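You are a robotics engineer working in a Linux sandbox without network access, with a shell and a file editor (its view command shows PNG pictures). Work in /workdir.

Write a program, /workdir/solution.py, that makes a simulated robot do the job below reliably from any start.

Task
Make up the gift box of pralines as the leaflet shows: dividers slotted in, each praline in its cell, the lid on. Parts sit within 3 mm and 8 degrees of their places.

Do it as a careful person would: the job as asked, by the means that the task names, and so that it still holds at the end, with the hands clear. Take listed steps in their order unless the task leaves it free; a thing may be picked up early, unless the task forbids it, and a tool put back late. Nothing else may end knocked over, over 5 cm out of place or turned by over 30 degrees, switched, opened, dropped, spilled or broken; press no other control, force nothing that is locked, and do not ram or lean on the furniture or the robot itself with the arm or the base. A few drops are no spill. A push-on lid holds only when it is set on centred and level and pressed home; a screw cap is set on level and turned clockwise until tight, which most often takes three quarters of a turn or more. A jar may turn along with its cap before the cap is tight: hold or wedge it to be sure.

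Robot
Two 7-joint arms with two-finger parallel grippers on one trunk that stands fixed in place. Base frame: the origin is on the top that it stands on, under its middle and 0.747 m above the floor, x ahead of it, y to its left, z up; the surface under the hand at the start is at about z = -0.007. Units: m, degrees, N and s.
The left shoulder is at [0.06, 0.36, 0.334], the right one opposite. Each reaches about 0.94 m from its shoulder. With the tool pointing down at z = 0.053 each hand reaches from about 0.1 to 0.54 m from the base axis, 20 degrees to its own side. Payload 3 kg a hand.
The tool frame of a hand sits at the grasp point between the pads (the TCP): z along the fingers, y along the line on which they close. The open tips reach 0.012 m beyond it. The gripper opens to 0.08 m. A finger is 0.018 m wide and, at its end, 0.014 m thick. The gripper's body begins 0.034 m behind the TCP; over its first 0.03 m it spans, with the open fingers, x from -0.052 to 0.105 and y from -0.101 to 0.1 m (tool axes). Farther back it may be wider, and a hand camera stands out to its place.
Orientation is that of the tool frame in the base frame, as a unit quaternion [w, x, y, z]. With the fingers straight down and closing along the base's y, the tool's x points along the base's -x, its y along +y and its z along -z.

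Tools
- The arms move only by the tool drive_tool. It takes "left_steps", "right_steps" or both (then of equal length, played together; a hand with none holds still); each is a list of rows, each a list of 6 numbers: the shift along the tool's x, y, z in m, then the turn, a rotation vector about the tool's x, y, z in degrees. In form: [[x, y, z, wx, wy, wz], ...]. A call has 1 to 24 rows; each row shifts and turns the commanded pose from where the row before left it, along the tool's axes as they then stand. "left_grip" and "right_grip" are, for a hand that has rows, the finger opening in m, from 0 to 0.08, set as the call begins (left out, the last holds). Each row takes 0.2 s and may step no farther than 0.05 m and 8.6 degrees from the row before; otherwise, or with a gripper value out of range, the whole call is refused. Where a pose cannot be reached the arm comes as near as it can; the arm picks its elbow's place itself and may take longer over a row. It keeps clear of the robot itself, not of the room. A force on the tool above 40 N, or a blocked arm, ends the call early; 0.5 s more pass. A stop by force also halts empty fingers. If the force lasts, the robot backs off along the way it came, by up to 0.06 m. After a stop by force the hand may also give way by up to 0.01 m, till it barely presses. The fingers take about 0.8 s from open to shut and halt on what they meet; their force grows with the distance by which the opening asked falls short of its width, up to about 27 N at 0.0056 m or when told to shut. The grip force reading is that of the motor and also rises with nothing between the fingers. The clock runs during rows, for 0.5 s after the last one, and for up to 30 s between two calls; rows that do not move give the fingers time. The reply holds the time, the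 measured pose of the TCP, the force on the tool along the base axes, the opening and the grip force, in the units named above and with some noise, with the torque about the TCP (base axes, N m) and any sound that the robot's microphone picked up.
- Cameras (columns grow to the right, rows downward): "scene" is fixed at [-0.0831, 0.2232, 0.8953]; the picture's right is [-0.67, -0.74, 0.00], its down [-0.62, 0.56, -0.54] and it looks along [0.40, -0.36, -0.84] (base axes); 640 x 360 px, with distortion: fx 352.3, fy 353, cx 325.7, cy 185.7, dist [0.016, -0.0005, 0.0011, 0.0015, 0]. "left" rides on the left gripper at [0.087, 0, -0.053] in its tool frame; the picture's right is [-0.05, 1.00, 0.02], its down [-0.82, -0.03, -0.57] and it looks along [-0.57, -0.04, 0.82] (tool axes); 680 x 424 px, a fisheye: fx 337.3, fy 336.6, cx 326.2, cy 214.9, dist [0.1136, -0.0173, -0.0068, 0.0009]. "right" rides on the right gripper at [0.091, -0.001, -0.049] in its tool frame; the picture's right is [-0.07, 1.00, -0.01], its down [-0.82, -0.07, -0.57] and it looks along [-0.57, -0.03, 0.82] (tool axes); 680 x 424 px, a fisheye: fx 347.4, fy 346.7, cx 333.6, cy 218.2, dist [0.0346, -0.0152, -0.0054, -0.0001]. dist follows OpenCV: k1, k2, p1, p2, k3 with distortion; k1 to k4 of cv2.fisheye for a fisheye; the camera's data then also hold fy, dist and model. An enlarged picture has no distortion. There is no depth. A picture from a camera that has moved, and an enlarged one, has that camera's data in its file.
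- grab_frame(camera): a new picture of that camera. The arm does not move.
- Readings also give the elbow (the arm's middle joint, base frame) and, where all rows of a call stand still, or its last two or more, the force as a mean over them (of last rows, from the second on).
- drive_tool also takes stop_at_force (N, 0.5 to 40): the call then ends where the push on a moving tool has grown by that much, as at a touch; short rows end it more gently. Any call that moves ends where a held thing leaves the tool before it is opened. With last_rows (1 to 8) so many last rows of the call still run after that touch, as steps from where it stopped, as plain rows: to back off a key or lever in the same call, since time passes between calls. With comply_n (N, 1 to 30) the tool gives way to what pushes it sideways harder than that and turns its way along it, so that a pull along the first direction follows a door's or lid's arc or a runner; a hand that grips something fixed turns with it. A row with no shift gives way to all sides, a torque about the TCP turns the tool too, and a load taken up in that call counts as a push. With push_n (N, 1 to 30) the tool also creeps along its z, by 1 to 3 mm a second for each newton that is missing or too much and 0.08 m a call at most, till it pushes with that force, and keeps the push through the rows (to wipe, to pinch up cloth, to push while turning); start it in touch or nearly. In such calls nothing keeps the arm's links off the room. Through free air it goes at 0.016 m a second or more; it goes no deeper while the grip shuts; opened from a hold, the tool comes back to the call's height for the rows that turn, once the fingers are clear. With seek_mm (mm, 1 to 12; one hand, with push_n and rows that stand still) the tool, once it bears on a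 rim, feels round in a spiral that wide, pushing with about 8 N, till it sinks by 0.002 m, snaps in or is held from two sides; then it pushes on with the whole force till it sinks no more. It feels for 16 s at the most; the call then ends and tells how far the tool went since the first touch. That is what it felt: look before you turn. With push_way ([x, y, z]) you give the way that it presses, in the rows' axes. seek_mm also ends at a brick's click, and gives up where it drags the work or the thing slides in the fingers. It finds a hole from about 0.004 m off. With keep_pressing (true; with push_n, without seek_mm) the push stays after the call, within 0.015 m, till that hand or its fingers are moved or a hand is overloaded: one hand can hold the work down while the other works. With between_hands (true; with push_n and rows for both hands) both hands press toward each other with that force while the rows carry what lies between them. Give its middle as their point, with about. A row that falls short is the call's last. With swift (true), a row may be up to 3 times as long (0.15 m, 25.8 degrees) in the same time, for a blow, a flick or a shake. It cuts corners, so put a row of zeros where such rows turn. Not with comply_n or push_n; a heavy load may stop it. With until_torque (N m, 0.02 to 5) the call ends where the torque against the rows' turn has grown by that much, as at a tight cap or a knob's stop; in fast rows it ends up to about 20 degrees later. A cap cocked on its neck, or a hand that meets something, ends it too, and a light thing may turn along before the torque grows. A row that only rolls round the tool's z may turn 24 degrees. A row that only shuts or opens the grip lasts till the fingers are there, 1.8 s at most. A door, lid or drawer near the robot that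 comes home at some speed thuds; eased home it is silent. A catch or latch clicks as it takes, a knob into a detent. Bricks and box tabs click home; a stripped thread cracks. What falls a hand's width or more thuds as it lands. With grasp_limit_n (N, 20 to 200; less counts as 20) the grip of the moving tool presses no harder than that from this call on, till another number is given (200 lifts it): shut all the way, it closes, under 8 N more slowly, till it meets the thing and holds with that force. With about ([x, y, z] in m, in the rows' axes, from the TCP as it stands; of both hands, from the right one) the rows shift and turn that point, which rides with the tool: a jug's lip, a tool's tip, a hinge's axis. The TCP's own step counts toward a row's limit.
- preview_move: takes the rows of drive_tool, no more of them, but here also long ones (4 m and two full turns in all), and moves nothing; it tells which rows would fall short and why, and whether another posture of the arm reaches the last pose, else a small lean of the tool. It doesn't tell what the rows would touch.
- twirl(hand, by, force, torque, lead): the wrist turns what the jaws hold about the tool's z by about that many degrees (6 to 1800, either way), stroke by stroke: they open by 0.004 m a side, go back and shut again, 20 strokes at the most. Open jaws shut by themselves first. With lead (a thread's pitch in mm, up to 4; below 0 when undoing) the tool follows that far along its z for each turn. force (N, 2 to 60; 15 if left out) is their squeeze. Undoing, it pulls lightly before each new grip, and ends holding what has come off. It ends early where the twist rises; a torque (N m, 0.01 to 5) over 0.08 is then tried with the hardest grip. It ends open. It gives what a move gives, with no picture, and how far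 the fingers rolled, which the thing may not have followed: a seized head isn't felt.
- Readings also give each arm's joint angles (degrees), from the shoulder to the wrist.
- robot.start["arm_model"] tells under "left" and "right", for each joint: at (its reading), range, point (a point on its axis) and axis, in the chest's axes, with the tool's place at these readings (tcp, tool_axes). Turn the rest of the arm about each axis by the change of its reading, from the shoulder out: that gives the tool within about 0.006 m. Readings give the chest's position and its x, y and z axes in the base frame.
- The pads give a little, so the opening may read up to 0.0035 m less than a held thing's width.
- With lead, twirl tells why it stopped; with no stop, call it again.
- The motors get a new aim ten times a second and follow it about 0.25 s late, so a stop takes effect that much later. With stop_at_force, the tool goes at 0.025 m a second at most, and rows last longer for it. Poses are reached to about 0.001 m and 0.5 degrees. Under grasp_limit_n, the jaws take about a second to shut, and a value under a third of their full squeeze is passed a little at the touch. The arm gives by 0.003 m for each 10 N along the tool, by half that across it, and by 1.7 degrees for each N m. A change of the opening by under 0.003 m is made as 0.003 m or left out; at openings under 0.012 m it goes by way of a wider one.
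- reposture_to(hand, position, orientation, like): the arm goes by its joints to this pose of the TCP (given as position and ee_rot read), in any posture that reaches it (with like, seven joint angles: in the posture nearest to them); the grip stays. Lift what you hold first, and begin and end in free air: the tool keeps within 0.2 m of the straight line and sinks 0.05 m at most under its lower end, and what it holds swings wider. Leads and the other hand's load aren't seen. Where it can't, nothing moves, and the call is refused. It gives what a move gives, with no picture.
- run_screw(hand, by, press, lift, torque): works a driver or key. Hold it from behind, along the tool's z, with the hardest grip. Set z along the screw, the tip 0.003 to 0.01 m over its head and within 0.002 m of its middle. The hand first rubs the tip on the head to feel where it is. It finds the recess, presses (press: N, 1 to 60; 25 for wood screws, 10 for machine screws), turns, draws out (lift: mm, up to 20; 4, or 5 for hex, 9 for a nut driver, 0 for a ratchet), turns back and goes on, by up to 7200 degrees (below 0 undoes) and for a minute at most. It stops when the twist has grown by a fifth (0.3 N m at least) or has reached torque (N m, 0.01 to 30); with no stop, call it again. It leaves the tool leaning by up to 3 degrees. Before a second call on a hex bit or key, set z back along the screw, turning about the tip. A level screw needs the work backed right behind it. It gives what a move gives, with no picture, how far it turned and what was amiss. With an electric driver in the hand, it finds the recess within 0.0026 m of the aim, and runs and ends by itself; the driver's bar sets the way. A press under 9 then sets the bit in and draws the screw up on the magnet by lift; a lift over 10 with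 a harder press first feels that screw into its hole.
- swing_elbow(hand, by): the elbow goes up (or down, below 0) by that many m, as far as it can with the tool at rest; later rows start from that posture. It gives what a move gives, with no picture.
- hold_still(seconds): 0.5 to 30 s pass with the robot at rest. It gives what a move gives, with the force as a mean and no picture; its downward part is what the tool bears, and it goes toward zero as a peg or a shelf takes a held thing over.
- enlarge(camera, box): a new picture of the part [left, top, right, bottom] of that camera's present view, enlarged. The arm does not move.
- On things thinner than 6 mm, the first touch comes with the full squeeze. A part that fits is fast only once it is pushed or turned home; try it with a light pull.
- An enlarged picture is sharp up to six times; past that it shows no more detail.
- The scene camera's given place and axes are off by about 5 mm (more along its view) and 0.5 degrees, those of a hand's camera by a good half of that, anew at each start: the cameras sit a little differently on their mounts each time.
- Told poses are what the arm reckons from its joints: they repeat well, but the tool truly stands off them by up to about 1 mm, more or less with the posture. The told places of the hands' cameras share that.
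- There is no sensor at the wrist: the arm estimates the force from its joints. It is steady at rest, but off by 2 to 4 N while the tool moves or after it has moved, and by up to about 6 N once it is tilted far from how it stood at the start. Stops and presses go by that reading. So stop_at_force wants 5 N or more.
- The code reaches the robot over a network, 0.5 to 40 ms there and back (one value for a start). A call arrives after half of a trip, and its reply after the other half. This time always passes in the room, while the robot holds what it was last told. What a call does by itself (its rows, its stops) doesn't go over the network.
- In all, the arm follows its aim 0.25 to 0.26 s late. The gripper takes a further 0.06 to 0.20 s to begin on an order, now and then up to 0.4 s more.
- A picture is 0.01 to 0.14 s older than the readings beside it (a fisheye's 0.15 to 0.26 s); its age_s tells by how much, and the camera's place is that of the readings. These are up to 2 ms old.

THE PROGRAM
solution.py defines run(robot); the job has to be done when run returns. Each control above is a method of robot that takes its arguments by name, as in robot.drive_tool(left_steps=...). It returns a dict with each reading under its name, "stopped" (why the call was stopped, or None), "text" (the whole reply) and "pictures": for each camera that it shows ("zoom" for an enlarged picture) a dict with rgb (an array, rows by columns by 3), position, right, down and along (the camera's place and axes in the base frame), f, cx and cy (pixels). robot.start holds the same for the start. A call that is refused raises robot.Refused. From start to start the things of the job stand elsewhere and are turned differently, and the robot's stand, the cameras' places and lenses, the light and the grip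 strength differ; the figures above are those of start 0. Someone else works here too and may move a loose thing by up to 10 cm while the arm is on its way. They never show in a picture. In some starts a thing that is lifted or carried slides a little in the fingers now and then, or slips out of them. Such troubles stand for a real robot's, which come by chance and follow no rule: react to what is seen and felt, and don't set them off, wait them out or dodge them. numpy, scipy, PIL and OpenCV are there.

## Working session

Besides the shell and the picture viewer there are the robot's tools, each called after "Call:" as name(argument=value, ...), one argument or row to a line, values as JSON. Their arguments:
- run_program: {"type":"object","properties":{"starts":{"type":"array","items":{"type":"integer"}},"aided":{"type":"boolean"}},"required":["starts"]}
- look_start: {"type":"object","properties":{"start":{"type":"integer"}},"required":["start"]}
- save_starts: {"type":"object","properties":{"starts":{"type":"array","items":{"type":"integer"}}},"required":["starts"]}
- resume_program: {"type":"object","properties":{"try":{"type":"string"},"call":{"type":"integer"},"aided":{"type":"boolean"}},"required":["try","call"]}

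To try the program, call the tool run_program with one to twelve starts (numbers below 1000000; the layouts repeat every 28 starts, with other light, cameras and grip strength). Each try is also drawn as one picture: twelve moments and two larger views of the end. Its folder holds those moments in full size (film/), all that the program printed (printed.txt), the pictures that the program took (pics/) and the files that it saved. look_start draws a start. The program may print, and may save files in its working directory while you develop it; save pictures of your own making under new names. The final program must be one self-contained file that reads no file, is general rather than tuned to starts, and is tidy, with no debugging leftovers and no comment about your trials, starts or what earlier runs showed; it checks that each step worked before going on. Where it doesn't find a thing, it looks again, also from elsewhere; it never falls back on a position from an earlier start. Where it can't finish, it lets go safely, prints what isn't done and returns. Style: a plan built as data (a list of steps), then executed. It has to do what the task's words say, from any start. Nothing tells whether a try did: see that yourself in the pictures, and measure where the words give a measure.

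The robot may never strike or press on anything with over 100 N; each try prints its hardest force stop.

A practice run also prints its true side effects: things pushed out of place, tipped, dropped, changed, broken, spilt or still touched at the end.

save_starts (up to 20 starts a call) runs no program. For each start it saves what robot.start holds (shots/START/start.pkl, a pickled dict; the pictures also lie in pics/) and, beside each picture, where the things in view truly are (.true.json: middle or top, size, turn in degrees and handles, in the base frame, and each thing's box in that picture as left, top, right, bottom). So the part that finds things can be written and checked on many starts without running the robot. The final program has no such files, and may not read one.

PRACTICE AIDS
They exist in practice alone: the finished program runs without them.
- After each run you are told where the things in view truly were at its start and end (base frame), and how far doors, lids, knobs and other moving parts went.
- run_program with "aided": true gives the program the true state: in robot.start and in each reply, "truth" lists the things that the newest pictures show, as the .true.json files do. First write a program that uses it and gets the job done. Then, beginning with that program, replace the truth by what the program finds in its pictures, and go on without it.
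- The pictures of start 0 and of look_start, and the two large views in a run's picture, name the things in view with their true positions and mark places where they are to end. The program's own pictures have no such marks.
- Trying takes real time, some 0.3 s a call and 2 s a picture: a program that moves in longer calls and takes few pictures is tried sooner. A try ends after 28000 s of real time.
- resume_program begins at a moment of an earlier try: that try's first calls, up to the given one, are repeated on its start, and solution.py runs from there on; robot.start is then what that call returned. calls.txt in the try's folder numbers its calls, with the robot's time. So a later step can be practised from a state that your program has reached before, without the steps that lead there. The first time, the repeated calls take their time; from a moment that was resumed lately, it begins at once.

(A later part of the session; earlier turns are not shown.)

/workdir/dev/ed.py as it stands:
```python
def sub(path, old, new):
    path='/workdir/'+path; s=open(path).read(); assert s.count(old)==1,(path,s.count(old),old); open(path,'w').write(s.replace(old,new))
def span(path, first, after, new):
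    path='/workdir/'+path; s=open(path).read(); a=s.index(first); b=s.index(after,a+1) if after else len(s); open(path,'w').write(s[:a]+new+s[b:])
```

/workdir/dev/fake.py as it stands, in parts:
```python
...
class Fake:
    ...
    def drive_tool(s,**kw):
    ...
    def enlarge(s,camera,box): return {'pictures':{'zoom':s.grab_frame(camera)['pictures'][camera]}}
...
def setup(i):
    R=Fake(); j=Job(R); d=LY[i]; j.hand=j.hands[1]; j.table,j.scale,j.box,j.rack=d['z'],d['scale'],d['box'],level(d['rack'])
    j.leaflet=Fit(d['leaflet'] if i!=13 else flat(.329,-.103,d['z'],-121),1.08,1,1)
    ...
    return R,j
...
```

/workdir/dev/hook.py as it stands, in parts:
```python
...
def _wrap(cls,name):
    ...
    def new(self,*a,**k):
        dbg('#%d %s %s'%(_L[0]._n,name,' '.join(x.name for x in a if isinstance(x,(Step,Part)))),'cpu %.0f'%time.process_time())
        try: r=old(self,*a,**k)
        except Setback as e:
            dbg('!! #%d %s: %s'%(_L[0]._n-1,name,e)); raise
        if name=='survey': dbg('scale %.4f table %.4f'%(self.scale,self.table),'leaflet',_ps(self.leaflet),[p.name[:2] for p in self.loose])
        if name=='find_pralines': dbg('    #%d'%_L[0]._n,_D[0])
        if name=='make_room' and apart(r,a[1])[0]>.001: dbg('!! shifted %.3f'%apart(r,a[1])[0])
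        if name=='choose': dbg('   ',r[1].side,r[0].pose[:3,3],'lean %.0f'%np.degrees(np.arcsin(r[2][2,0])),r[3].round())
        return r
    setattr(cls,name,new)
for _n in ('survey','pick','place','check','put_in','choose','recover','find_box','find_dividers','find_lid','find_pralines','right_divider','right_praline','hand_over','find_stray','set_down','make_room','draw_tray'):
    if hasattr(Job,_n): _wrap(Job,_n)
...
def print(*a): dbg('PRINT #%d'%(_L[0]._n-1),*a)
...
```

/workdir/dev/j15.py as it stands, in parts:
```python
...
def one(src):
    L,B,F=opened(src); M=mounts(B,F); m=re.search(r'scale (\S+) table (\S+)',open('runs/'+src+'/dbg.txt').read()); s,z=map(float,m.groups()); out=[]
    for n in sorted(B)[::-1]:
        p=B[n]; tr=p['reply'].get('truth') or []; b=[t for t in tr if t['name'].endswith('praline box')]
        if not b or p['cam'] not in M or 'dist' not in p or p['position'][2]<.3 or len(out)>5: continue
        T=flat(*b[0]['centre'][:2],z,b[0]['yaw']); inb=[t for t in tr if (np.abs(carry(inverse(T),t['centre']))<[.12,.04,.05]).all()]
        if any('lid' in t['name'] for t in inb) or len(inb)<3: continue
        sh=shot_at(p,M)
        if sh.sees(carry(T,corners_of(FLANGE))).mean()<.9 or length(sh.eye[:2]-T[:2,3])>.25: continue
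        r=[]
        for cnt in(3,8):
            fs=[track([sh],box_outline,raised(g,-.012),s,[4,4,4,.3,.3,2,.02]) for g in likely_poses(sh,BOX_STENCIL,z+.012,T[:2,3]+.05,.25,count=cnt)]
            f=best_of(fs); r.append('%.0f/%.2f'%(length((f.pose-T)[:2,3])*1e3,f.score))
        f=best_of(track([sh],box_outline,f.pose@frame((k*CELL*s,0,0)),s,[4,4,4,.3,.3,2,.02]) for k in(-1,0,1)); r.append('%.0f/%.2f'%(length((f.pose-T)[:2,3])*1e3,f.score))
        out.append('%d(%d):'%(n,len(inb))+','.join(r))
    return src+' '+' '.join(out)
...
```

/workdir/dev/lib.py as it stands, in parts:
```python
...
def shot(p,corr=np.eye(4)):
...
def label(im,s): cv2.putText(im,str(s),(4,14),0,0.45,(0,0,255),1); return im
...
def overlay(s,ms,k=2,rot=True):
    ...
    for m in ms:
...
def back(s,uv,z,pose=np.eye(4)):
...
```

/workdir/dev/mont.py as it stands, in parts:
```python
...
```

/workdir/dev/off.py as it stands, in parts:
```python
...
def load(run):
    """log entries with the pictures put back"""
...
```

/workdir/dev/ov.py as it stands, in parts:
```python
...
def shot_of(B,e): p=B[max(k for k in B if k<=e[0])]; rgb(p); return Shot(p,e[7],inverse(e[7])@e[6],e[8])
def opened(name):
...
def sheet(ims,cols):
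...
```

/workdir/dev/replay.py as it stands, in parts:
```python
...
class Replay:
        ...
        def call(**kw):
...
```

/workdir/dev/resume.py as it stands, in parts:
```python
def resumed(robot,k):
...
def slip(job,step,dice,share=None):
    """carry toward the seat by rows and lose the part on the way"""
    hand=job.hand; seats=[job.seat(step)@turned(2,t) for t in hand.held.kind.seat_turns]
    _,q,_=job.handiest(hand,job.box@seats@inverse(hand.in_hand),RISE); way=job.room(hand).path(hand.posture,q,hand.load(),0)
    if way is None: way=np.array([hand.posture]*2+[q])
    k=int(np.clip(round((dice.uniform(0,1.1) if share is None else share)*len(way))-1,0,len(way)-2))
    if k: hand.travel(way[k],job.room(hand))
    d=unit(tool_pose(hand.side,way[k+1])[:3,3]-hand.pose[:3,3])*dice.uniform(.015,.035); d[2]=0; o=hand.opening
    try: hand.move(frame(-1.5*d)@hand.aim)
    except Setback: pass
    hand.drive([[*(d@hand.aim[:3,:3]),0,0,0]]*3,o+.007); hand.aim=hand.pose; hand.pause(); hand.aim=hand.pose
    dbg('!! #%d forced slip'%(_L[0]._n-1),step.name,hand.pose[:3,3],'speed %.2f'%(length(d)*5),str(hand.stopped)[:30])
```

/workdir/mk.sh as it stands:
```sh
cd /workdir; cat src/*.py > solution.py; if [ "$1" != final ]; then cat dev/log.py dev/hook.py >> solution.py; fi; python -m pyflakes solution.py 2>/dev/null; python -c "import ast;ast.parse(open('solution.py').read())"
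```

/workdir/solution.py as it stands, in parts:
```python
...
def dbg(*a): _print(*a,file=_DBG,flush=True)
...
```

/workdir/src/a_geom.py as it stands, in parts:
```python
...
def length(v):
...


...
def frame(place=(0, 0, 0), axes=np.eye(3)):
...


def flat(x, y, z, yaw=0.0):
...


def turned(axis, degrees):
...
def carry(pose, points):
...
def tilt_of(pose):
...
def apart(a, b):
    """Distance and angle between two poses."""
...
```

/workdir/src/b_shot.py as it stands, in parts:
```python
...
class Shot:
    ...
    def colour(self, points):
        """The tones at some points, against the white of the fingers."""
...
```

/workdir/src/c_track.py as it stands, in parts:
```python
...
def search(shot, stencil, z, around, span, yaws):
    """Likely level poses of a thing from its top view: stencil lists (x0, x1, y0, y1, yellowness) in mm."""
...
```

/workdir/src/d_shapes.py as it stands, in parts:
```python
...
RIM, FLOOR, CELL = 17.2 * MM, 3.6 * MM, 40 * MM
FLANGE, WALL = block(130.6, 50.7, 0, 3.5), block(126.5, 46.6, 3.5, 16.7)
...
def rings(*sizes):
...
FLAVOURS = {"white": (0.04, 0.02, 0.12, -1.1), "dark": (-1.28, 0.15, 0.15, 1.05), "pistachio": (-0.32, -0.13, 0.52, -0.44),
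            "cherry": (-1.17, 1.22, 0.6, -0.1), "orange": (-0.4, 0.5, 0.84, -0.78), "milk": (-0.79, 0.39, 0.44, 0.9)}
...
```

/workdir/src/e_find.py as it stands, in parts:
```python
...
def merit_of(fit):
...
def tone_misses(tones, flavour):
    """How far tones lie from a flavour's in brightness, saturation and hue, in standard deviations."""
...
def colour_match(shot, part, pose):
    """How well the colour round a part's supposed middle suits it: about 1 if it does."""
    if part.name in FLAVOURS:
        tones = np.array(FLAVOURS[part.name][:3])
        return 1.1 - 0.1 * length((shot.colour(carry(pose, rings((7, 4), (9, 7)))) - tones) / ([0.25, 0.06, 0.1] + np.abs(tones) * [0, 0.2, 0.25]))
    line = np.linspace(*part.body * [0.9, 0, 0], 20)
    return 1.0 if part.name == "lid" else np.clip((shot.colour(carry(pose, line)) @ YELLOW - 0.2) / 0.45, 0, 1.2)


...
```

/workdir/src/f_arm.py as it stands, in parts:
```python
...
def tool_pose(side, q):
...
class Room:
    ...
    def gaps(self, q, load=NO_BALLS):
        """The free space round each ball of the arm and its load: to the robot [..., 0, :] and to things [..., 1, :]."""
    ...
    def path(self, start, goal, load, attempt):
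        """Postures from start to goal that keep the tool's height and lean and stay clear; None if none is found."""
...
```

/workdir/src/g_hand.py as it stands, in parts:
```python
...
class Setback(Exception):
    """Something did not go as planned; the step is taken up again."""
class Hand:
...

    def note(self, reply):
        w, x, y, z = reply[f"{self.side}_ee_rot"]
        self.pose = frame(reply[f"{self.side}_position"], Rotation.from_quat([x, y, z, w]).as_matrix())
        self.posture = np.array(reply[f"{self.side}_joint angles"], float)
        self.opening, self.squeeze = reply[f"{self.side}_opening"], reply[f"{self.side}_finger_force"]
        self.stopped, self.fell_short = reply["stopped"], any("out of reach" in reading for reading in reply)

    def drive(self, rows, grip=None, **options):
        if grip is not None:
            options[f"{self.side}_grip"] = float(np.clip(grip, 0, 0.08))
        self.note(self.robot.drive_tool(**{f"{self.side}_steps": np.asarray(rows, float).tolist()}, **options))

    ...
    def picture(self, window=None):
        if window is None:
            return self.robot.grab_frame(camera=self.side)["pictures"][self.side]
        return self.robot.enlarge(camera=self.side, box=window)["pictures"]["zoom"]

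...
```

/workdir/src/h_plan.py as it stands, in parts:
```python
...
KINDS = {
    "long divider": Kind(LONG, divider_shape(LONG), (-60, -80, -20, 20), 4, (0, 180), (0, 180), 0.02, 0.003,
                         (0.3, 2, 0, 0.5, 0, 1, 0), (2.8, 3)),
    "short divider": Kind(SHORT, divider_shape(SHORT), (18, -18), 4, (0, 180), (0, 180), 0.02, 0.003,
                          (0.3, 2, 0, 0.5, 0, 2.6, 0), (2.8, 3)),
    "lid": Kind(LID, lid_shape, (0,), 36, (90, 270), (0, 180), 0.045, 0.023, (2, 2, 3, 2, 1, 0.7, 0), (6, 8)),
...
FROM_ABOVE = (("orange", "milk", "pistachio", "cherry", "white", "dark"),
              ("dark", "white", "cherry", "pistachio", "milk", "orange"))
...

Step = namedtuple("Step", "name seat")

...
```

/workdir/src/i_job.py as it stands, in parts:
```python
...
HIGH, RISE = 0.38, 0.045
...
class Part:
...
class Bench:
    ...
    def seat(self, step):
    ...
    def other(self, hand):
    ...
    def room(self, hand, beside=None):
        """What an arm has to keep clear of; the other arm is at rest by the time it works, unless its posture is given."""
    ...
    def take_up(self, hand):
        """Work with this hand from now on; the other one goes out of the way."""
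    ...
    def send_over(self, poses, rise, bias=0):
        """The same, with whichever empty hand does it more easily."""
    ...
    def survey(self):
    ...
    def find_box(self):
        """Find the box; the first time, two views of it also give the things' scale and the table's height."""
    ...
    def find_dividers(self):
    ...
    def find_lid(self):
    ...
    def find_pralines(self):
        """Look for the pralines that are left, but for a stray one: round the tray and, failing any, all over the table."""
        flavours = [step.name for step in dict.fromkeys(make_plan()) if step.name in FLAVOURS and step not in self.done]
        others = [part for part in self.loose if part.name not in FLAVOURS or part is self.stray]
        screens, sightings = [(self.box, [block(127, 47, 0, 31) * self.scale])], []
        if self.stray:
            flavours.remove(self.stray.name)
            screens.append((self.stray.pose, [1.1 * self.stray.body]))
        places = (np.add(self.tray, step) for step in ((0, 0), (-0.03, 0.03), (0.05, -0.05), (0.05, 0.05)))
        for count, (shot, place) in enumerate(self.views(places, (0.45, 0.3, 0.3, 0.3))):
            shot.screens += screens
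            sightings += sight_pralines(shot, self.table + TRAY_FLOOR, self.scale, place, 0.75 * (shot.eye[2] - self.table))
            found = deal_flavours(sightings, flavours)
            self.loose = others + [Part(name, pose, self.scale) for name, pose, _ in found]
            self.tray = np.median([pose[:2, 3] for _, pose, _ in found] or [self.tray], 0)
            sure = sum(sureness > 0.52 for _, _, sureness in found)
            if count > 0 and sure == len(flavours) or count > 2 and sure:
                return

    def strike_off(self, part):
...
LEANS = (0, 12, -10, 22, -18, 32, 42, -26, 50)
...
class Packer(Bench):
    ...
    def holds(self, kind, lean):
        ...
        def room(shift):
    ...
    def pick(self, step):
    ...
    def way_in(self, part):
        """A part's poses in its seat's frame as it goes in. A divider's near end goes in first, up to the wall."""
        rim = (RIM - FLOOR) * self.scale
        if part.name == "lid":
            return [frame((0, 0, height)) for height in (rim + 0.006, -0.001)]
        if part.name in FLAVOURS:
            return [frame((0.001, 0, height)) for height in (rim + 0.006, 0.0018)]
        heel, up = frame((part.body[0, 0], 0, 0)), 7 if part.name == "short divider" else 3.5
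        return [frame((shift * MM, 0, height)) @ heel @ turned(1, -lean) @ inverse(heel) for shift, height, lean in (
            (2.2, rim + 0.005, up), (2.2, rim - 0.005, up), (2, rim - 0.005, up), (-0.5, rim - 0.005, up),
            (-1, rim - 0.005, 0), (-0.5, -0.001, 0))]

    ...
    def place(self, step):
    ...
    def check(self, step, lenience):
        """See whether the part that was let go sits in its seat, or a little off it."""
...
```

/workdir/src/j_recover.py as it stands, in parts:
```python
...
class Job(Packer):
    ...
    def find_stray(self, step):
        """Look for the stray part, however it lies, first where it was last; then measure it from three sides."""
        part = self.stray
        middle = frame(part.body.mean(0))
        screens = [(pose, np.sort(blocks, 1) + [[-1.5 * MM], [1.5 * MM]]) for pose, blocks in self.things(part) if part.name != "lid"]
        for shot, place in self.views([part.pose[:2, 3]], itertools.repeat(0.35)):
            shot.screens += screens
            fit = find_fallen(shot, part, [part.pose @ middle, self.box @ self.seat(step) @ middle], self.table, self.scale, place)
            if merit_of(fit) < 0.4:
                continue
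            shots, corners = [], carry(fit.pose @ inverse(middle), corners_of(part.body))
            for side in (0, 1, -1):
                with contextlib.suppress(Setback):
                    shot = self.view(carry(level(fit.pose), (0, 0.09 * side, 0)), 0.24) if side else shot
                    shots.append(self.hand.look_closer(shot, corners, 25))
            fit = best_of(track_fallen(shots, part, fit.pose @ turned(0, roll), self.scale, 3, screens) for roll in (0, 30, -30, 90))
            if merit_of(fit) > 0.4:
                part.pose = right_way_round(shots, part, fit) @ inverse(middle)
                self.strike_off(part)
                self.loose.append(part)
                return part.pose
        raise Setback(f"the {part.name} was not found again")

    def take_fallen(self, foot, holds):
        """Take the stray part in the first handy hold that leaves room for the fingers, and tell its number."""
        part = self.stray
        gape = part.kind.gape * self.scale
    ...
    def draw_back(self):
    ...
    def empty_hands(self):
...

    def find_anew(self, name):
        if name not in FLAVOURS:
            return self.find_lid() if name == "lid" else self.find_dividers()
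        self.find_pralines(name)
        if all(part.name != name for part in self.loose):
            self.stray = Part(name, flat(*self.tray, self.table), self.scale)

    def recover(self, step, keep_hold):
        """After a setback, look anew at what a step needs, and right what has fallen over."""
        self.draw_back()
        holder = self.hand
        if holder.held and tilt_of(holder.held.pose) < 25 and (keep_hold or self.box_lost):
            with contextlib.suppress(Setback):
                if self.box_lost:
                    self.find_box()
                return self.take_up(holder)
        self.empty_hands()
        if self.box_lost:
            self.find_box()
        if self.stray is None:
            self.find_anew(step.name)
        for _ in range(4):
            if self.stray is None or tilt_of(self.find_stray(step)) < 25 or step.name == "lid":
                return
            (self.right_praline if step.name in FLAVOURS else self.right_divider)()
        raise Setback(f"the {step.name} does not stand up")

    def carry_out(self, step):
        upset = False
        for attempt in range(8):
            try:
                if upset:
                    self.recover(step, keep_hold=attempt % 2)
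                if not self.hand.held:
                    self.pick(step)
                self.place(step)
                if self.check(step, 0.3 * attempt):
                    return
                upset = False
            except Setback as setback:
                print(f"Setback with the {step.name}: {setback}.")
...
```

```bash
cd /workdir; cp -r src src_bak_039; cd dev; python - <<'E'
from ed import *
import re
for f in ('/workdir/src/i_job.py','/workdir/src/j_recover.py'):
    t=open(f).read()
    t=t.replace('np.add(self.tray, step) for step in','np.add(self.tray, shift) for shift in')
    t=re.sub(r'\bstep\b','item',t).replace('to do a item','to put an item in').replace('what a item needs','what an item needs')
    open(f,'w').write(t)
t=open('/workdir/src/h_plan.py').read()
t=t[:t.index('Step = namedtuple')]+'''# What goes into the box; a seat is (x, y, z, yaw) in the box's frame.
Item = namedtuple("Item", "name seat")
DIVIDERS = [Item("long divider", (0, 0, FLOOR, 0)), *(Item("short divider", (k * CELL, 0, FLOOR, 90)) for k in (-2, 2, -1, 1, 0))]
PRALINES = [Item(flavour, ((row.index(flavour) - 2.5) * CELL, (0.5 - k) * CELL, FLOOR, 0))
            for flavour in FILLING_ORDER for k, row in enumerate(FROM_ABOVE)]

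Step = namedtuple("Step", "action item")


def make_plan():
    """The steps in the leaflet's order; before the lid hides them, the pralines are looked over once more."""
    return [*(Step("put", item) for item in DIVIDERS + PRALINES),
            *(Step("look_over", item) for item in sorted(PRALINES, key=lambda item: item.seat)),
            Step("put", Item("lid", (0, 0, FLANGE[1, 2], 0)))]


'''
open('/workdir/src/h_plan.py','w').write(t)
sub('src/i_job.py','[item.name for item in dict.fromkeys(make_plan()) if item.name in FLAVOURS and item not in self.done]','[item.name for item in PRALINES if item not in self.done]')
sub('src/i_job.py','full = sum(item.name in FLAVOURS for item in self.done) == np.size(FROM_ABOVE)','full = all(item in self.done for item in PRALINES)')
sub('src/g_hand.py','''    def note(self, reply):''','''    def call(self, control, **arguments):
        try:
            return control(**arguments)
        except self.robot.Refused as refusal:
            raise Setback(f"a call was refused: {refusal}") from None

    def note(self, reply):''')
sub('src/g_hand.py','self.robot.drive_tool(**{','self.call(self.robot.drive_tool, **{')
sub('src/g_hand.py','self.robot.enlarge(camera=','self.call(self.robot.enlarge, camera=')
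t=open('/workdir/src/j_recover.py').read()
t=t[:t.index('    def find_anew')]+'''    def find_anew(self, name):
        if name not in FLAVOURS:
            return self.find_lid() if name == "lid" else self.find_dividers()
        self.find_pralines()
        if all(part.name != name for part in self.loose):
            self.stray = Part(name, flat(*self.tray, self.table), self.scale)

    def recover(self, item, keep_hold):
        """After a setback, look anew at what an item needs, and right what has fallen over."""
        self.draw_back()
        holder = self.hand
        if holder.held and tilt_of(holder.held.pose) < 25 and (keep_hold or self.box_lost):
            with contextlib.suppress(Setback):
                if self.box_lost:
                    self.find_box()
                return self.take_up(holder)
        self.empty_hands()
        if self.box_lost:
            self.find_box()
        if self.stray is None:
            self.find_anew(item.name)
        for _ in range(4):
            if self.stray is None or tilt_of(self.find_stray(item)) < 25 or item.name == "lid":
                return
            (self.right_praline if item.name in FLAVOURS else self.right_divider)()
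        raise Setback(f"the {item.name} does not stand up")

    def put(self, item, upset=False):
        for attempt in range(8):
            try:
                if upset:
                    self.recover(item, keep_hold=attempt % 2)
                if not self.hand.held:
                    self.pick(item)
                self.place(item)
                if self.check(item, 0.2 * attempt):
                    return
                upset = False
            except Setback as setback:
                print(f"Setback with the {item.name}: {setback}.")
                upset = True
        raise Setback(f"the {item.name} could not be put in its place")

    def look_over(self, item):
        """See that a praline has not been jogged out of its place since it was put in, or put it back."""
        self.done.remove(item)
        self.stray = part = Part(item.name, self.box @ self.seat(item), self.scale)
        self.loose.append(part)
        try:
            self.send_over([part.pose @ turned(2, turn) @ self.holds(part.kind, lean)[0] for lean in LEANS for turn in part.kind.seat_turns], RISE, 0.2)
            if self.check(item, 0.3):
                return
            upset = False
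        except Setback:
            upset = True
        self.put(item, upset)


def run(robot):
    job, plan = Job(robot), make_plan()
    try:
        job.survey()
        for action, item in plan:
            getattr(job, action)(item)
    except Setback as setback:
        left = [item.name for action, item in plan if action == "put" and item not in job.done]
        print(f"Stopped, as {setback}. Not done: {', '.join(left)}.")
        for ending in (job.draw_back, job.empty_hands, job.let_go):
            with contextlib.suppress(Setback):
                ending()
'''
open('/workdir/src/j_recover.py','w').write(t)
sub('src/j_recover.py','''            if merit_of(fit) > 0.4:
''','''            if merit_of(fit) * min(colour_match(shot, part, fit.pose) + 0.2, 1) > 0.4:
''')
sub('src/j_recover.py','''                self.loose.append(part)
                return part.pose
        raise''','''                self.loose.append(part)
                if part.name in FLAVOURS and any(other.name in FLAVOURS and 0 < apart(other.pose, part.pose)[0] < 0.08 for other in self.loose):
                    self.find_pralines()
                return part.pose
        self.strike_off(part)
        self.stray = None if part.name in FLAVOURS else part
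        raise''')
span('src/e_find.py','        tones = np.array(FLAVOURS[part.name][:3])','    line = np.linspace','''        return 1.1 * np.exp(-(tone_misses(shot.colour(carry(pose, rings((7, 4), (9, 7)))), part.name) ** 2).sum() / 40)
''')
sub('dev/hook.py','isinstance(x,(Step,Part))','isinstance(x,(Item,Part))')
sub('dev/hook.py',"'draw_tray')","'draw_tray','look_over','take_fallen')")
E
cd ..; sed -i 's/make_plan()/items()/g' dev/*.py; echo 'def items(): return [i for a,i in make_plan() if a=="put"]' >> dev/hook.py; sh mk.sh; head -8 dev/lib.py; cat dev/fake.py | head -70 | cut -c1-200
```

```text
import os; os.environ['OMP_NUM_THREADS']=os.environ['OPENBLAS_NUM_THREADS']='1'
import sys,glob,os,pickle,time
sys.path.insert(0,'/workdir/dev')
from off import load, rgb
from mont import mont
from scipy.optimize import least_squares
for _f in sorted(glob.glob('/workdir/src/*.py')): exec(compile(open(_f).read(),_f,'exec'))
np.set_printoptions(suppress=True,linewidth=170,precision=4)
"""kinematic fake robot: the real job code, with fits that return their priors.  fake.py [layouts]"""
from lib import *
import lib
from multiprocessing import Pool
from t_dry import true_pralines, LY
class Fake:
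    class Refused(Exception): pass
    def __init__(s):
        s.q={k:REST.copy() for k in MIRROR}; s.aim={k:tool_pose(k,REST) for k in MIRROR}; s.o={k:.08 for k in MIRROR}; s.f={k:0 for k in MIRROR}; s.width=.003; s.n=0; s.short=0
        st=pickle.load(open('shots/0/start.pkl','rb')); s.pic=st['pictures']; s.mount={k:inverse(toolpose(st,k))@told_camera(s.pic[k]) for k in MIRROR}; s.start=s.reply()
    def reply(s):
        r={'stopped':None}; s.n+=1
        for k in MIRROR:
            T=tool_pose(k,s.q[k]); x,y,z,w=Rotation.from_matrix(T[:3,:3]).as_quat()
            r.update({k+'_position':T[:3,3],k+'_ee_rot':[w,x,y,z],k+'_joint angles':s.q[k].copy(),k+'_opening':s.o[k],k+'_finger_force':s.f[k]})
        return r
    def hold_still(s,**k): return s.reply()
    def reposture_to(s,hand,position,orientation,like): s.q[hand]=np.array(like); s.aim[hand]=tool_pose(hand,like); return s.reply()
    def drive_tool(s,**kw):
        for k in MIRROR:
            rows=np.array(kw.get(k+'_steps',np.zeros((0,6)))); assert len(rows)<=24 and (length(rows[:,:3])<=.05).all() and (length(rows[:,3:])<=8.6).all()
            for row in rows:
                s.aim[k]=s.aim[k]@nudge(row)
                for _ in range(3):
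                    T=tool_pose(k,s.q[k]); e=np.r_[s.aim[k][:3,3]-T[:3,3],Rotation.from_matrix(s.aim[k][:3,:3]@T[:3,:3].T).as_rotvec()]
                    s.q[k]=np.clip(s.q[k]+np.degrees(np.linalg.pinv(jacobian(k,s.q[k]))@e),*LIMITS.T)
            if k+'_grip' in kw: s.o[k]=max(kw[k+'_grip'],s.width); s.f[k]=20*(kw[k+'_grip']<s.width)
        return s.reply()
    def grab_frame(s,camera):
        C=tool_pose(camera,s.q[camera])@s.mount[camera]; s.n+=1
        return {'pictures':{camera:dict(s.pic[camera],position=C[:3,3],right=C[:3,0],down=C[:3,1],along=C[:3,2])}}
    def enlarge(s,camera,box): return {'pictures':{'zoom':s.grab_frame(camera)['pictures'][camera]}}
lib.track=lambda shots,shape,pose,scale,slack,screens=(): Fit(pose,scale,1.,1.)
def setup(i):
    R=Fake(); j=Job(R); d=LY[i]; j.hand=j.hands[1]; j.table,j.scale,j.box,j.rack=d['z'],d['scale'],d['box'],level(d['rack'])
    j.leaflet=Fit(d['leaflet'] if i!=13 else flat(.329,-.103,d['z'],-121),1.08,1,1)
    j.racked={k:Part('short divider' if k else 'long divider',j.rack@j.sized(RACK_SEATS[k]),j.scale) for k in range(6)}
    j.loose=[*j.racked.values(),Part('lid',level(d['lid']),j.scale)]+[Part(n,flat(c[0],c[1],j.table+.004),j.scale) for n,c in true_pralines(i)]
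    return R,j
def one(i):
    t0=time.process_time(); R,j=setup(i); out=[]
    for step in items()[:int(os.environ.get('N',99))]:
        R.width=KINDS[step.name].width*j.scale
        try:
            j.pick(step); h=j.hand; g=h.grasp; j.place(step); j.check(step,0)
            out.append(h.side[0]+('%d'%round(-np.degrees(np.arcsin(-g[2,0])))).replace('0','',int(abs(g[2,0])<.01)))
        except Setback as e:
            out.append('!'+str(e)[4:30]+'!'); j.hand.held=None; j.stray=None
    return '%2d %s | %s balked %d calls %d cpu %.0f'%(i,''.join(out),j.drawn or '',sum(len(h.balked) for h in j.hands),R.n,time.process_time()-t0)
if __name__=='__main__':
    for t in Pool(2).map(one,[int(a) for a in sys.argv[1:]] or range(28),1): print(t)
```

```bash
cd /workdir; echo 'def items(): return [i for a,i in make_plan() if a=="put"]' >> dev/lib.py; cd dev; python - <<'E'
from ed import *
sub('dev/fake.py','''        try:
            j.pick(step)''','''        try:
            if step.name=='lid': [j.look_over(i) for a,i in make_plan() if a!='put' and i in j.done]
            j.pick(step)''')
sub('src/i_job.py','frame((0.001, 0, height))','frame((0.0012, 0, height))')
E
cd ..; sh mk.sh; timeout 550 python dev/fake.py 3 18 13 5 2>&1 | tail -8 | cut -c1-220; cat > dev/probe_slip.py <<'E'
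def _run(robot):
    job=resumed(robot,6); dice=np.random.default_rng(int(job.scale*1e4)+SEED); place=job.place; once=set()
    def slipping(item):
        if item not in once:
            once.add(item); slip(job,item,dice,dice.choice([dice.uniform(0,1),1.1],p=[.6,.4])); raise Setback('forced')
        place(item)
    job.place=slipping
    for action,item in make_plan()[6:-1]:
        try: getattr(job,action)(item) if action=='put' or item in job.done else 0
        except Setback as e:
            dbg('!! #%d GAVE UP'%robot._n,e); job.draw_back(); job.empty_hands(); job.stray=None
SEED=0
E
cat dev/resume.py dev/probe_slip.py >> solution.py
```

```text
 3 rr22rr22r22r50r-10r22rr22r12r-10r12r12l-10rr22r22l | {'rack'} balked 0 calls 521 cpu 56
18 r-10!left hand does not get ove!!right hand does not get ov!r-18llll12lrlr12r-10r22r-18lr-10!and reaches both a milk an!l |  balked 7 calls 541 cpu 88
13 l-10l22ll12ll12ll32l-10r32r-10r22l-26l-26r32l-26r-26l22r | {'box'} balked 0 calls 605 cpu 102
 5 rrlrr12r22rrl-10rrrr-10rrrrll | {'rack'} balked 0 calls 524 cpu 33
```

Call:
resume_program(
  try="033_start32",
  call=216,
  aided=true,
)

```text
start 32: the program ran to its end; ended at 3464 s after 2970 calls; force stops 0; side effects: pb praline0 broken; pb praline1 broken; picture: runs/040_start32/film.png
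truly, at the start (base frame, m): long praline box middle [0.279, 0.125, 0.008], turned -122.0 degrees; long gold divider middle [0.309, 0.434, 0.014], turned -87.0 degrees; short gold divider middle [0.231, 0.51, 0.014], turned -87.0 degrees; short gold divider middle [0.233, 0.47, 0.014], turned -87.0 degrees; short gold divider middle [0.235, 0.43, 0.014], turned -87.0 degrees; short gold divider middle [0.237, 0.391, 0.014], turned -87.0 degrees; short gold divider middle [0.239, 0.351, 0.014], turned -87.0 degrees; dark praline middle [0.311, -0.113, 0.017], turned -60.0 degrees; white praline middle [0.149, -0.143, 0.017], turned -121.0 degrees; cherry praline middle [0.219, -0.154, 0.017], turned 119.0 degrees; pistachio praline middle [0.282, -0.228, 0.017], turned 172.0 degrees; milk praline middle [0.185, -0.25, 0.017], turned -67.0 degrees; orange praline middle [0.272, -0.173, 0.017], turned 15.0 degrees; dark praline middle [0.195, -0.192, 0.017], turned 65.0 degrees; white praline middle [0.138, -0.26, 0.017], turned -72.0 degrees; cherry praline middle [0.237, -0.298, 0.017], turned 141.0 degrees
truly, at the end (base frame, m): long praline box middle [0.272, 0.131, 0.008], turned -123.0 degrees; long gold divider middle [0.272, 0.131, 0.01], turned 58.0 degrees; short gold divider middle [0.228, 0.061, 0.01], turned -123.0 degrees; short gold divider middle [0.317, 0.201, 0.01], turned -123.0 degrees; short gold divider middle [0.25, 0.096, 0.01], turned -123.0 degrees; short gold divider middle [0.295, 0.166, 0.01], turned -123.0 degrees; short gold divider middle [0.272, 0.131, 0.01], turned -123.0 degrees; dark praline middle [0.328, 0.177, 0.017], turned -36.0 degrees; white praline middle [0.249, 0.128, 0.015], turned 164.0 degrees; cherry praline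 middle [0.266, 0.159, 0.017], turned 80.0 degrees; pistachio praline middle [0.302, 0.137, 0.017], turned 164.0 degrees; milk praline middle [0.204, -0.232, 0.017], turned -65.0 degrees; orange praline middle [0.346, 0.208, 0.017], turned -16.0 degrees; dark praline middle [0.311, 0.229, 0.017], turned 59.0 degrees; white praline middle [0.255, 0.067, 0.017], turned -6.0 degrees; cherry praline middle [0.279, 0.102, 0.017], turned 121.0 degrees
```

```bash
cd /workdir; cat > dev/z.py <<'E'
from fake import *
import traceback
R,j=setup(18)
for step in items()[:3]:
    R.width=KINDS[step.name].width*j.scale
    try: j.pick(step); j.place(step); j.check(step,0)
    except Setback as e:
        print([f.name for f in traceback.extract_tb(e.__traceback__)]); h=j.hand; print(h.side,h.posture.round(),h.pose[:3,3],j.room(h).gaps(h.posture,h.load()).min(1))
        for b in h.balked: print(b.round(),tool_pose(h.side,b)[:3,3],j.room(h).gaps(b,h.load()).min(1))
        j.hand.held=None; j.stray=None
E
python dev/z.py 2>&1 | head -c 2500
```

```text
['<module>', 'check', 'view', 'send_over', 'go_over']
left [-35. -25.   0. 140.   0.  65. -35.] [0.3976 0.5964 0.3607] [0.2112 0.3557]
['<module>', 'pick', 'go_over']
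right [ 54.   3.  47. 174.  52. -14. -38.] [ 0.0981 -0.0507  0.0899] [-0.0108  0.0656]
[-35. -25.   0. 140.   0.  65. -35.] [ 0.3976 -0.5964  0.3607] [0.2112 0.3363]
[ 65.  23.   9. 133.  16.  29.  57.] [0.1773 0.1299 0.0631] [0.0297 0.0385]
[ 18.  39.  52. 131. -35.  34.  94.] [0.1684 0.1342 0.068 ] [0.0366 0.0423]
[-145.  -29. -143.  133.  -13.   29.   79.] [0.1695 0.1328 0.0653] [0.0382 0.04  ]
[  6.  54.  65. 129. -56.  46. 107.] [0.171  0.1339 0.0701] [0.0384 0.0444]
[ 39.  28.  33. 133.  -8.  28.  75.] [0.1704 0.1324 0.0647] [0.0391 0.0396]
```

```bash
cd /workdir; cat > dev/ev.py <<'E'
"""ev.py run [a b]: events with the true state of pralines that are not upright or lie off the tray"""
from lib import *
import re
run=glob.glob('runs/'+sys.argv[1]+'*')[0]; L,P=load(run); a,b=map(int,sys.argv[2:4]) if len(sys.argv)>2 else (0,1e9); out=''; name=''
def tr(n,p):
    for k in range(n,n-12,-1):
        c=[t for t in (L[k][3].get('truth') or [] if isinstance(L[k][3],dict) else []) if name.split()[0] in t['name'] and length(np.array(t['centre'][:2])-p[:2])<.03]
        if c: return '%s t%d'%(((c[0]['centre']-p)*1e3).round().astype(int).tolist(),c[0]['tilt'])
    return 'no truth'
S=[]
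for l in open(run+'/dbg.txt'):
    m=re.search(r'#(\d+)',l)
    if not m or not a<=int(m[1])<=b: continue
    n=int(m[1])
    f=re.match(r' +#\d+ find_stray p \[(.*?)\] yaw.*tilt \[(.*?)\].*score (\S+) share (\S+)',l)
    if f:
        S.append((float(f[3])*float(f[4])**.5,np.array(f[1].split(),float)/1e3,np.degrees(np.arcsin(min(1,length(np.radians(np.array(f[2].split(),float))))))))
        if len(S)==4: s=max(S,key=lambda s:s[0]); out+=' <%d %.2f %s t%.0f|%s>'%(n,s[0],(s[1]*1e3).round().astype(int).tolist(),s[2],tr(n,s[1])); S=[]
    elif 'forced slip' in l: name=l.split('slip ')[1].split(' [')[0]; out+='\n%d SLIP %s %s'%(n,name,(np.array(l.split('[')[1].split(']')[0].split(),float)*1e3).round().astype(int).tolist())
    elif l.startswith('!!') and 'recover:' not in l: out+=' !%d %s'%(n,l.split(' ',2)[2].strip()[:52])
    elif re.match(r'#\d+ (right_praline|right_divider|hand_over|find_pralines|find_box|set_down|pick)',l):
        out+=' '+l.split()[1].replace('praline','p')
        if l.split()[1]=='pick': name=l.split()[2]
print(out.replace(', ',','))
E
python dev/ev.py 040 | head -c 7000
```

```text
 find_box find_ps pick find_ps
75 SLIP white [296,208,77] <90 0.51 [243,118,18] t77|[0,1,-1] t78> right_p !90 take_fallen: no hand gets over the place !90 right_praline: no hand gets over the place <105 0.52 [243,118,18] t78|[0,1,0] t78> right_p !105 take_fallen: no hand gets over the place !105 right_praline: no hand gets over the place <120 0.42 [243,118,19] t77|[0,1,-1] t78> right_p !120 take_fallen: no hand gets over the place !120 right_praline: no hand gets over the place <135 0.49 [243,118,18] t78|[0,1,0] t78> right_p !135 take_fallen: no hand gets over the place !135 right_praline: no hand gets over the place <150 0.42 [243,118,18] t77|[0,1,0] t78> right_p !150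 take_fallen: no hand gets over the place !150 right_praline: no hand gets over the place <165 0.49 [243,118,18] t77|[0,1,0] t78> right_p !165 take_fallen: no hand gets over the place !165 right_praline: no hand gets over the place <180 0.54 [243,118,18] t78|[0,1,0] t78> right_p !180 take_fallen: no hand gets over the place !180 right_praline: no hand gets over the place !181 GAVE UP the white could not be put in its place pick
211 SLIP white [251,-34,88] <236 0.23 [237,-91,18] t68|[1,0,-1] t0> <249 0.25 [337,-82,14] t83|no truth> <270 0.18 [174,409,20] t56|no truth> <285 0.55 [238,-91,18] t0|[0,0,-1] t0> find_ps pick pick
348 SLIP dark [310,225,80] <364 0.20 [245,118,23] t89|no truth> <376 0.33 [331,188,18] t82|[-14,-22,-1] t96> <389 0.18 [260,139,20] t71|no truth> <402 0.15 [210,-470,16] t78|no truth> <418 0.23 [315,166,20] t30|[2,0,-3] t96> <431 0.16 [281,-545,13] t89|no truth> <446 0.23 [313,217,65] t34|no truth> <461 0.23 [124,-623,9] t71|no truth> <476 0.19 [313,-204,12] t71|no truth> !476 find_stray: the dark was not found again find_ps pick pick !518 choose: no hand reaches both a dark and its place !518 pick: no hand reaches both a dark and its place find_ps <550 0.31 [316,166,17] t86|[1,0,0] t96> <562 0.22 [324,330,16] t75|no truth> <576 0.11 [342,-62,24] t56|no truth> <588 0.29 [488,81,22] t85|no truth> <610 0.24 [681,-626,27] t85|no truth> <625 0.19 [441,777,26] t72|no truth> <639 0.26 [123,-622,7] t71|no truth> <654 0.16 [316,-204,18] t56|no truth> !654 find_stray: the dark was not found again find_ps <678 0.29 [-2,-21,13] t85|no truth> <690 0.23 [314,163,16] t87|[3,3,1] t96> <703 0.19 [249,134,20] t67|no truth> <717 0.18 [205,-475,9] t77|no truth> <732 0.22 [320,174,17] t78|[-3,-8,0] t96> <746 0.16 [613,-586,9] t55|no truth> <761 0.25 [184,510,17] t86|no truth>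 <776 0.19 [126,-632,20] t77|no truth> <791 0.21 [310,-208,9] t75|no truth> !791 find_stray: the dark was not found again find_ps <821 0.23 [4,12,9] t70|no truth> <834 0.32 [317,166,18] t86|[0,0,-1] t96> <846 0.23 [259,137,18] t60|no truth> <860 0.18 [205,-472,9] t80|no truth> <880 0.34 [773,41,14] t67|no truth> <904 0.15 [646,-588,9] t70|no truth> <919 0.18 [441,778,24] t73|no truth> <933 0.16 [129,-639,17] t83|no truth> <948 0.20 [313,-204,12] t75|no truth> !948 find_stray: the dark was not found again find_ps <994 0.22 [5,24,11] t82|no truth> <1006 0.26 [334,166,23] t82|[-17,0,-6] t96> <1019 0.20 [230,132,25] t75|no truth> <1033 0.18 [206,-467,14] t72|no truth> <1048 0.34 [318,169,17] t71|[-1,-3,0] t96> <1062 0.17 [326,-577,6] t82|no truth> <1077 0.18 [439,776,27] t64|no truth> <1091 0.19 [127,-621,14] t74|no truth> <1107 0.20 [311,-209,13] t67|no truth> !1107 find_stray: the dark was not found again find_ps <1135 0.20 [256,55,28] t87|no truth> <1147 0.25 [315,167,19] t82|[2,-1,-2] t96> <1160 0.22 [259,140,21] t60|no truth> <1177 0.16 [207,-478,10] t79|no truth> <1193 0.24 [317,166,23] t77|[0,0,-6] t96> <1208 0.15 [622,-532,12] t84|no truth> <1223 0.19 [441,779,23] t56|no truth> <1237 0.18 [128,-619,20] t76|no truth> <1252 0.27 [312,-207,11] t76|no truth> !1252 find_stray: the dark was not found again find_ps <1282 0.16 [18,51,22] t62|no truth> <1294 0.24 [316,166,18] t82|[1,0,-1] t96> <1307 0.24 [259,137,18] t58|no truth> <1320 0.15 [209,-471,14] t77|no truth> <1337 0.20 [332,225,24] t89|[-22,3,-7] t0> <1352 0.22 [320,-578,15] t74|no truth> <1368 0.19 [438,781,21] t70|no truth> <1382 0.16 [125,-618,8] t81|no truth> <1398 0.18 [313,-203,11] t73|no truth> !1398 find_stray: the dark was not found again find_ps <1426 0.21 [251,52,36] t39|no truth> <1438 0.24 [320,174,17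] t81|[-3,-8,0] t96> <1452 0.22 [241,118,20] t87|no truth> <1466 0.16 [205,-473,9] t78|no truth> <1492 0.16 [792,236,17] t57|no truth> <1516 0.15 [633,-586,18] t67|no truth> <1531 0.20 [437,779,24] t67|no truth> <1545 0.19 [125,-625,13] t84|no truth> <1561 0.18 [308,-209,7] t53|no truth> !1561 find_stray: the dark was not found again !1562 GAVE UP the dark could not be put in its place pick
1583 SLIP pistachio [252,141,79] <1601 0.38 [218,94,18] t83|[0,0,-1] t99> <1613 0.47 [218,94,18] t82|no truth> right_p !1613 take_fallen: no hand gets over the place !1613 right_praline: no hand gets over the place <1629 0.40 [218,94,18] t82|no truth> right_p !1629 take_fallen: no hand gets over the place !1629 right_praline: no hand gets over the place <1652 0.31 [218,95,16] t82|no truth> <1665 0.35 [218,95,16] t85|no truth> <1679 0.15 [173,417,11] t76|no truth> <1695 0.23 [246,117,20] t26|no truth> <1710 0.16 [502,101,11] t83|no truth> <1725 0.11 [600,-626,20] t87|no truth> <1741 0.30 [217,95,18] t81|no truth> <1755 0.14 [119,-640,19] t89|no truth> <1770 0.08 [308,-204,23] t27|[-7,-2,-6] t0> !1770 find_stray: the pistachio was not found again find_ps pick !1813 place: the pistachio did not go down into its place !1831 place: the pistachio did not go down into its place set_down <1852 0.50 [336,16,14] t1|[0,0,-1] t0> pick !1881 place: the pistachio did not go down into its place !1899 place: the pistachio did not go down into its place !1900 GAVE UP the pistachio could not be put in its place set_down pick
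1921 SLIP pistachio [332,55,71] <1938 0.27 [218,96,14] t90|no truth> <1950 0.36 [218,95,18] t83|no truth> <1970 0.17 [184,415,34] t56|no truth> <1992 0.18 [312,-486,22] t68|no truth> <2013 0.57 [355,33,13] t1|[0,-1,0] t0> pick pick
2048 SLIP cherry [251,-101,76] <2063 0.49 [223,-162,18] t2|[0,1,-1] t0> find_ps pick !2079 pick: the cherry is not where it was <2094 0.45 [216,-109,17] t7|[1,1,0] t0> find_ps pick pick
2152 SLIP cherry [298,42,90] <2169 0.42 [324,-34,14] t6|[-1,-1,-1] t0> find_ps pick pick pick
2249 SLIP orange [179,69,84] <2267 0.29 [245,40,22] t88|no truth> <2282 0.45 [240,33,18] t80|no truth> right_p !2282 take_fallen: no hand gets over the place !2282 right_praline: no hand gets over the place <2299 0.49 [240,34,18] t79|no truth> right_p !2299 take_fallen: no hand gets over the place !2299 right_praline: no hand gets over the place <2314 0.45 [240,34,18] t79|no truth> right_p !2314 take_fallen: no hand gets over the place !2314 right_praline: no hand gets over the place <2331 0.46 [241,33,17] t79|no truth> right_p !2331 take_fallen: no hand gets over the place !2331 right_praline: no hand gets over the place <2348 0.41 [240,34,18] t80|no truth> right_p !2348 take_f
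```

```bash
cd /workdir; cat > dev/z.py <<'E'
from ov import *
L,B,F=opened('040_start32'); ims=[]
for n in (90,550,1601,2282,285,2063):
    E=[e for e in F if e[0]==n and e[1]=='find_stray']; e=max(E,key=lambda e:e[5][2]*e[5][3]**.5)
    ks=[k for k in sorted(B) if k<=n and L[k][1]=='enlarge'][-3:]
    for k in ks[:2]: ims.append(label(cv2.resize(rgb(B[k])[...,::-1],(220,220)),k))
    s=shot_of(B,e); ims.append(label(cv2.resize(overlay(s,[e[9]],1,False),(220,220)),n)); print(s.tones.shape,s.focal[0].round())
sheet(ims,6)
E
python dev/z.py
```

```text
(680, 680, 3) 1881.0
(680, 680, 3) 1799.0
(680, 680, 3) 2021.0
(680, 680, 3) 1697.0
(680, 680, 3) 1776.0
(680, 680, 3) 1818.0
```

View /workdir/v/a.png

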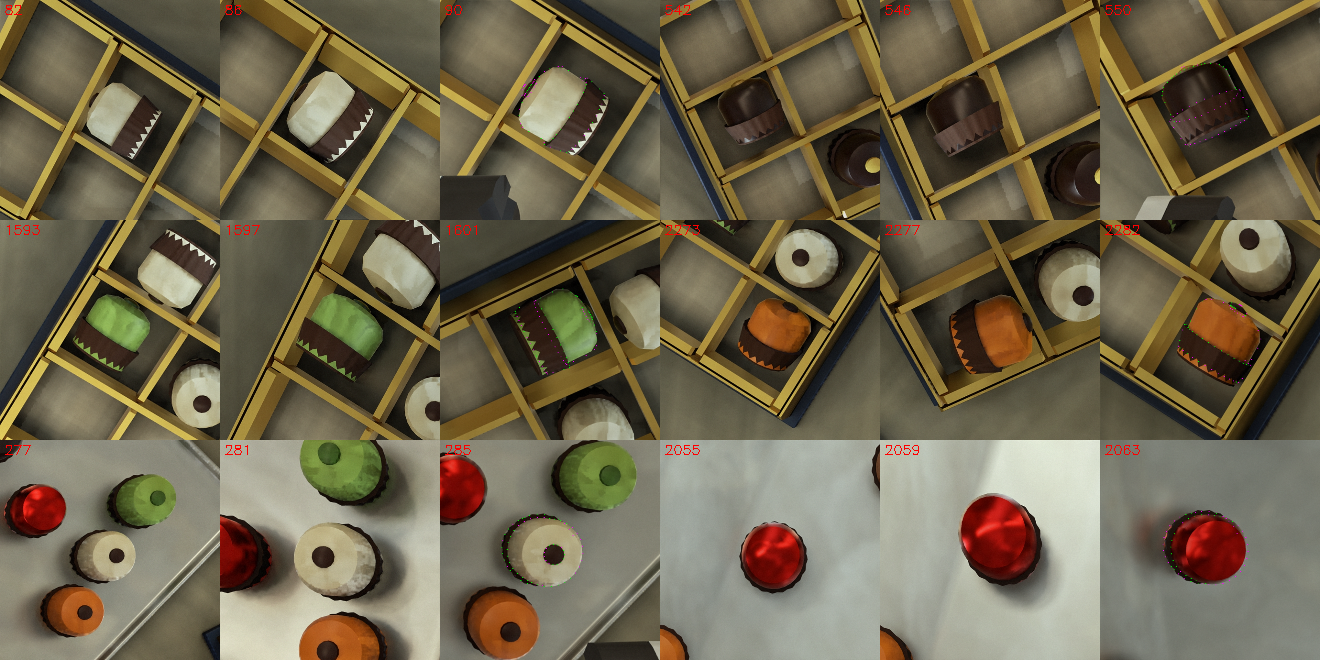

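```bash
cd /workdir; python dev/ev.py 040 2395 3000 | sed -E 's/!([0-9]+) take_fallen: no hand gets over the place ![0-9]+ right_praline: no hand gets over the place/NOHOLD/g; s/<[0-9]+ 0\.[012][0-9] [^>]*no truth> //g' | head -c 2000; python - <<'E' | head -c 1500
import sys; sys.path.insert(0,'dev')
from lib import *
L,P=load('runs/040_start32')
for n,name,kw,r in L:
    if not isinstance(r,dict) or 'left_force' not in r: continue
    for s in('left','right'):
        if s+'_steps' in kw or kw.get('hand')==s:
            if r[s+'_finger_force']>6.5 or length(np.array(r[s+'_force']))>7.5 or (r['stopped'] and 'left the' not in r['stopped']): print(n,s[0],(np.array(r[s+'_position'])*1e3).round(),r[s+'_opening'],r[s+'_finger_force'],r[s+'_force'],str(r['stopped'])[28:90])
E
```

```text
2406 SLIP orange [345,212,76] <2421 0.51 [427,105,14] t0|[0,0,-1] t0> pick pick
2464 SLIP milk [233,115,78] <2492 0.48 [200,56,18] t1|no truth> find_ps pick !2531 put_in: stopped in row 3 (right hand): the held thin !2531 place: stopped in row 3 (right hand): the held thing set_down <2553 0.51 [340,20,12] t1|no truth> pick !2574 put_in: stopped in row 4 (right hand): the held thin !2574 place: stopped in row 4 (right hand): the held thing !2583 put_in: stopped in row 4 (right hand): the held thin !2583 place: stopped in row 4 (right hand): the held thing set_down <2608 0.54 [341,21,11] t2|no truth> pick !2636 place: the milk did not go down into its place !2645 put_in: stopped in row 4 (right hand): the held thin !2645 place: stopped in row 4 (right hand): the held thing set_down <2666 0.56 [339,19,11] t1|no truth> pick !2695 place: the milk did not go down into its place !2713 place: the milk did not go down into its place !2714 GAVE UP the milk could not be put in its place set_down pick
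2735 SLIP milk [344,70,69] <2751 0.58 [329,-10,11] t2|no truth> pick !2779 place: the milk did not go down into its place set_down <2799 0.59 [340,20,11] t2|no truth> pick !2827 place: the milk did not go down into its place !2831 put_in: stopped in row 2 (right hand): the held thin !2831 place: stopped in row 2 (right hand): the held thing set_down <2851 0.56 [341,20,12] t1|no truth> pick !2873 put_in: stopped in row 3 (right hand): the held thin !2873 place: stopped in row 3 (right hand): the held thing !2882 put_in: stopped in row 2 (right hand): the held thin !2882 place: stopped in row 2 (right hand): the held thing set_down <2902 0.55 [340,21,11] t1|no truth> pick !2930 place: the milk did not go down into its place !2948 place: the milk did not go down into its place !2949 GAVE UP the milk could not be put in its place set_down
43 r [ 197. -215.   66.] 0.0 19.6 [0.2, 0.1, -0.1] 
44 r [ 230. -238.   16.] 0.0 18.7 [-0.6, -0.6, -0.3] d): the force on the tool changed by as much as was asked; the
45 r [ 250. -217.   16.] 0.0 19.2 [-0.4, -1.8, 22.7] 
46 r [ 250. -216.   57.] 0.0 19.2 [1.2, 0.8, -1.4] 
47 r [ 293. -129.  103.] 0.0 19.0 [0.7, -1.9, 0.4] 
48 r [274. -68. 144.] 0.0 19.1 [0.3, 0.7, 0.4] 
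49 r [247. -39. 185.] 0.0 18.4 [0.8, -1.4, -0.1] 
50 r [232. -37. 229.] 0.0 19.4 [0.3, 0.7, -1.8] 
51 r [217. -59. 294.] 0.0 19.4 [0.8, -0.2, -0.6] 
52 r [200. -90. 359.] 0.0 19.1 [1.0, 0.4, -2.5] 
1803 r [246. 124.  54.] 0.0248 4.7 [0.2, -2.1, 0.3] ): the force on the tool changed by as much as was asked; the 
1806 r [246. 125.  52.] 0.0248 5.6 [0.7, -1.0, 7.5] 
1808 r [245. 125.  51.] 0.0248 5.0 [0.7, 0.0, -0.1] ): the force on the tool changed by as much as was asked; the 
1813 r [245. 122.  51.] 0.0248 4.7 [1.4, 1.0, 1.3] ): the force on the tool changed by as much as was asked; the 
1821 r [245. 124.  50.] 0.0248 4.7 [0.0, 0.3, 4.7] ): the force on the tool changed by as much as was asked; the 
1826 r [246. 125.  50.] 0.0248 4.5 [-0.5, -1.2, 3.7] ): the force on the tool changed by as much as was asked; the 
1831 r [245. 124.  50.] 0.0248 4.7 [1.6, -2.0, 2.4] ): the force on the tool changed by as much as was asked; the 
1871 r [243. 124.  50.] 0.0248 4.4 [-0.3, -1.4, 1.8] ): the force on the tool changed by as much as was asked; the 
1876 r [241. 126.  49.] 0.0248 4.1 [0.4, -0.1, 1.8] ): the force on th
```

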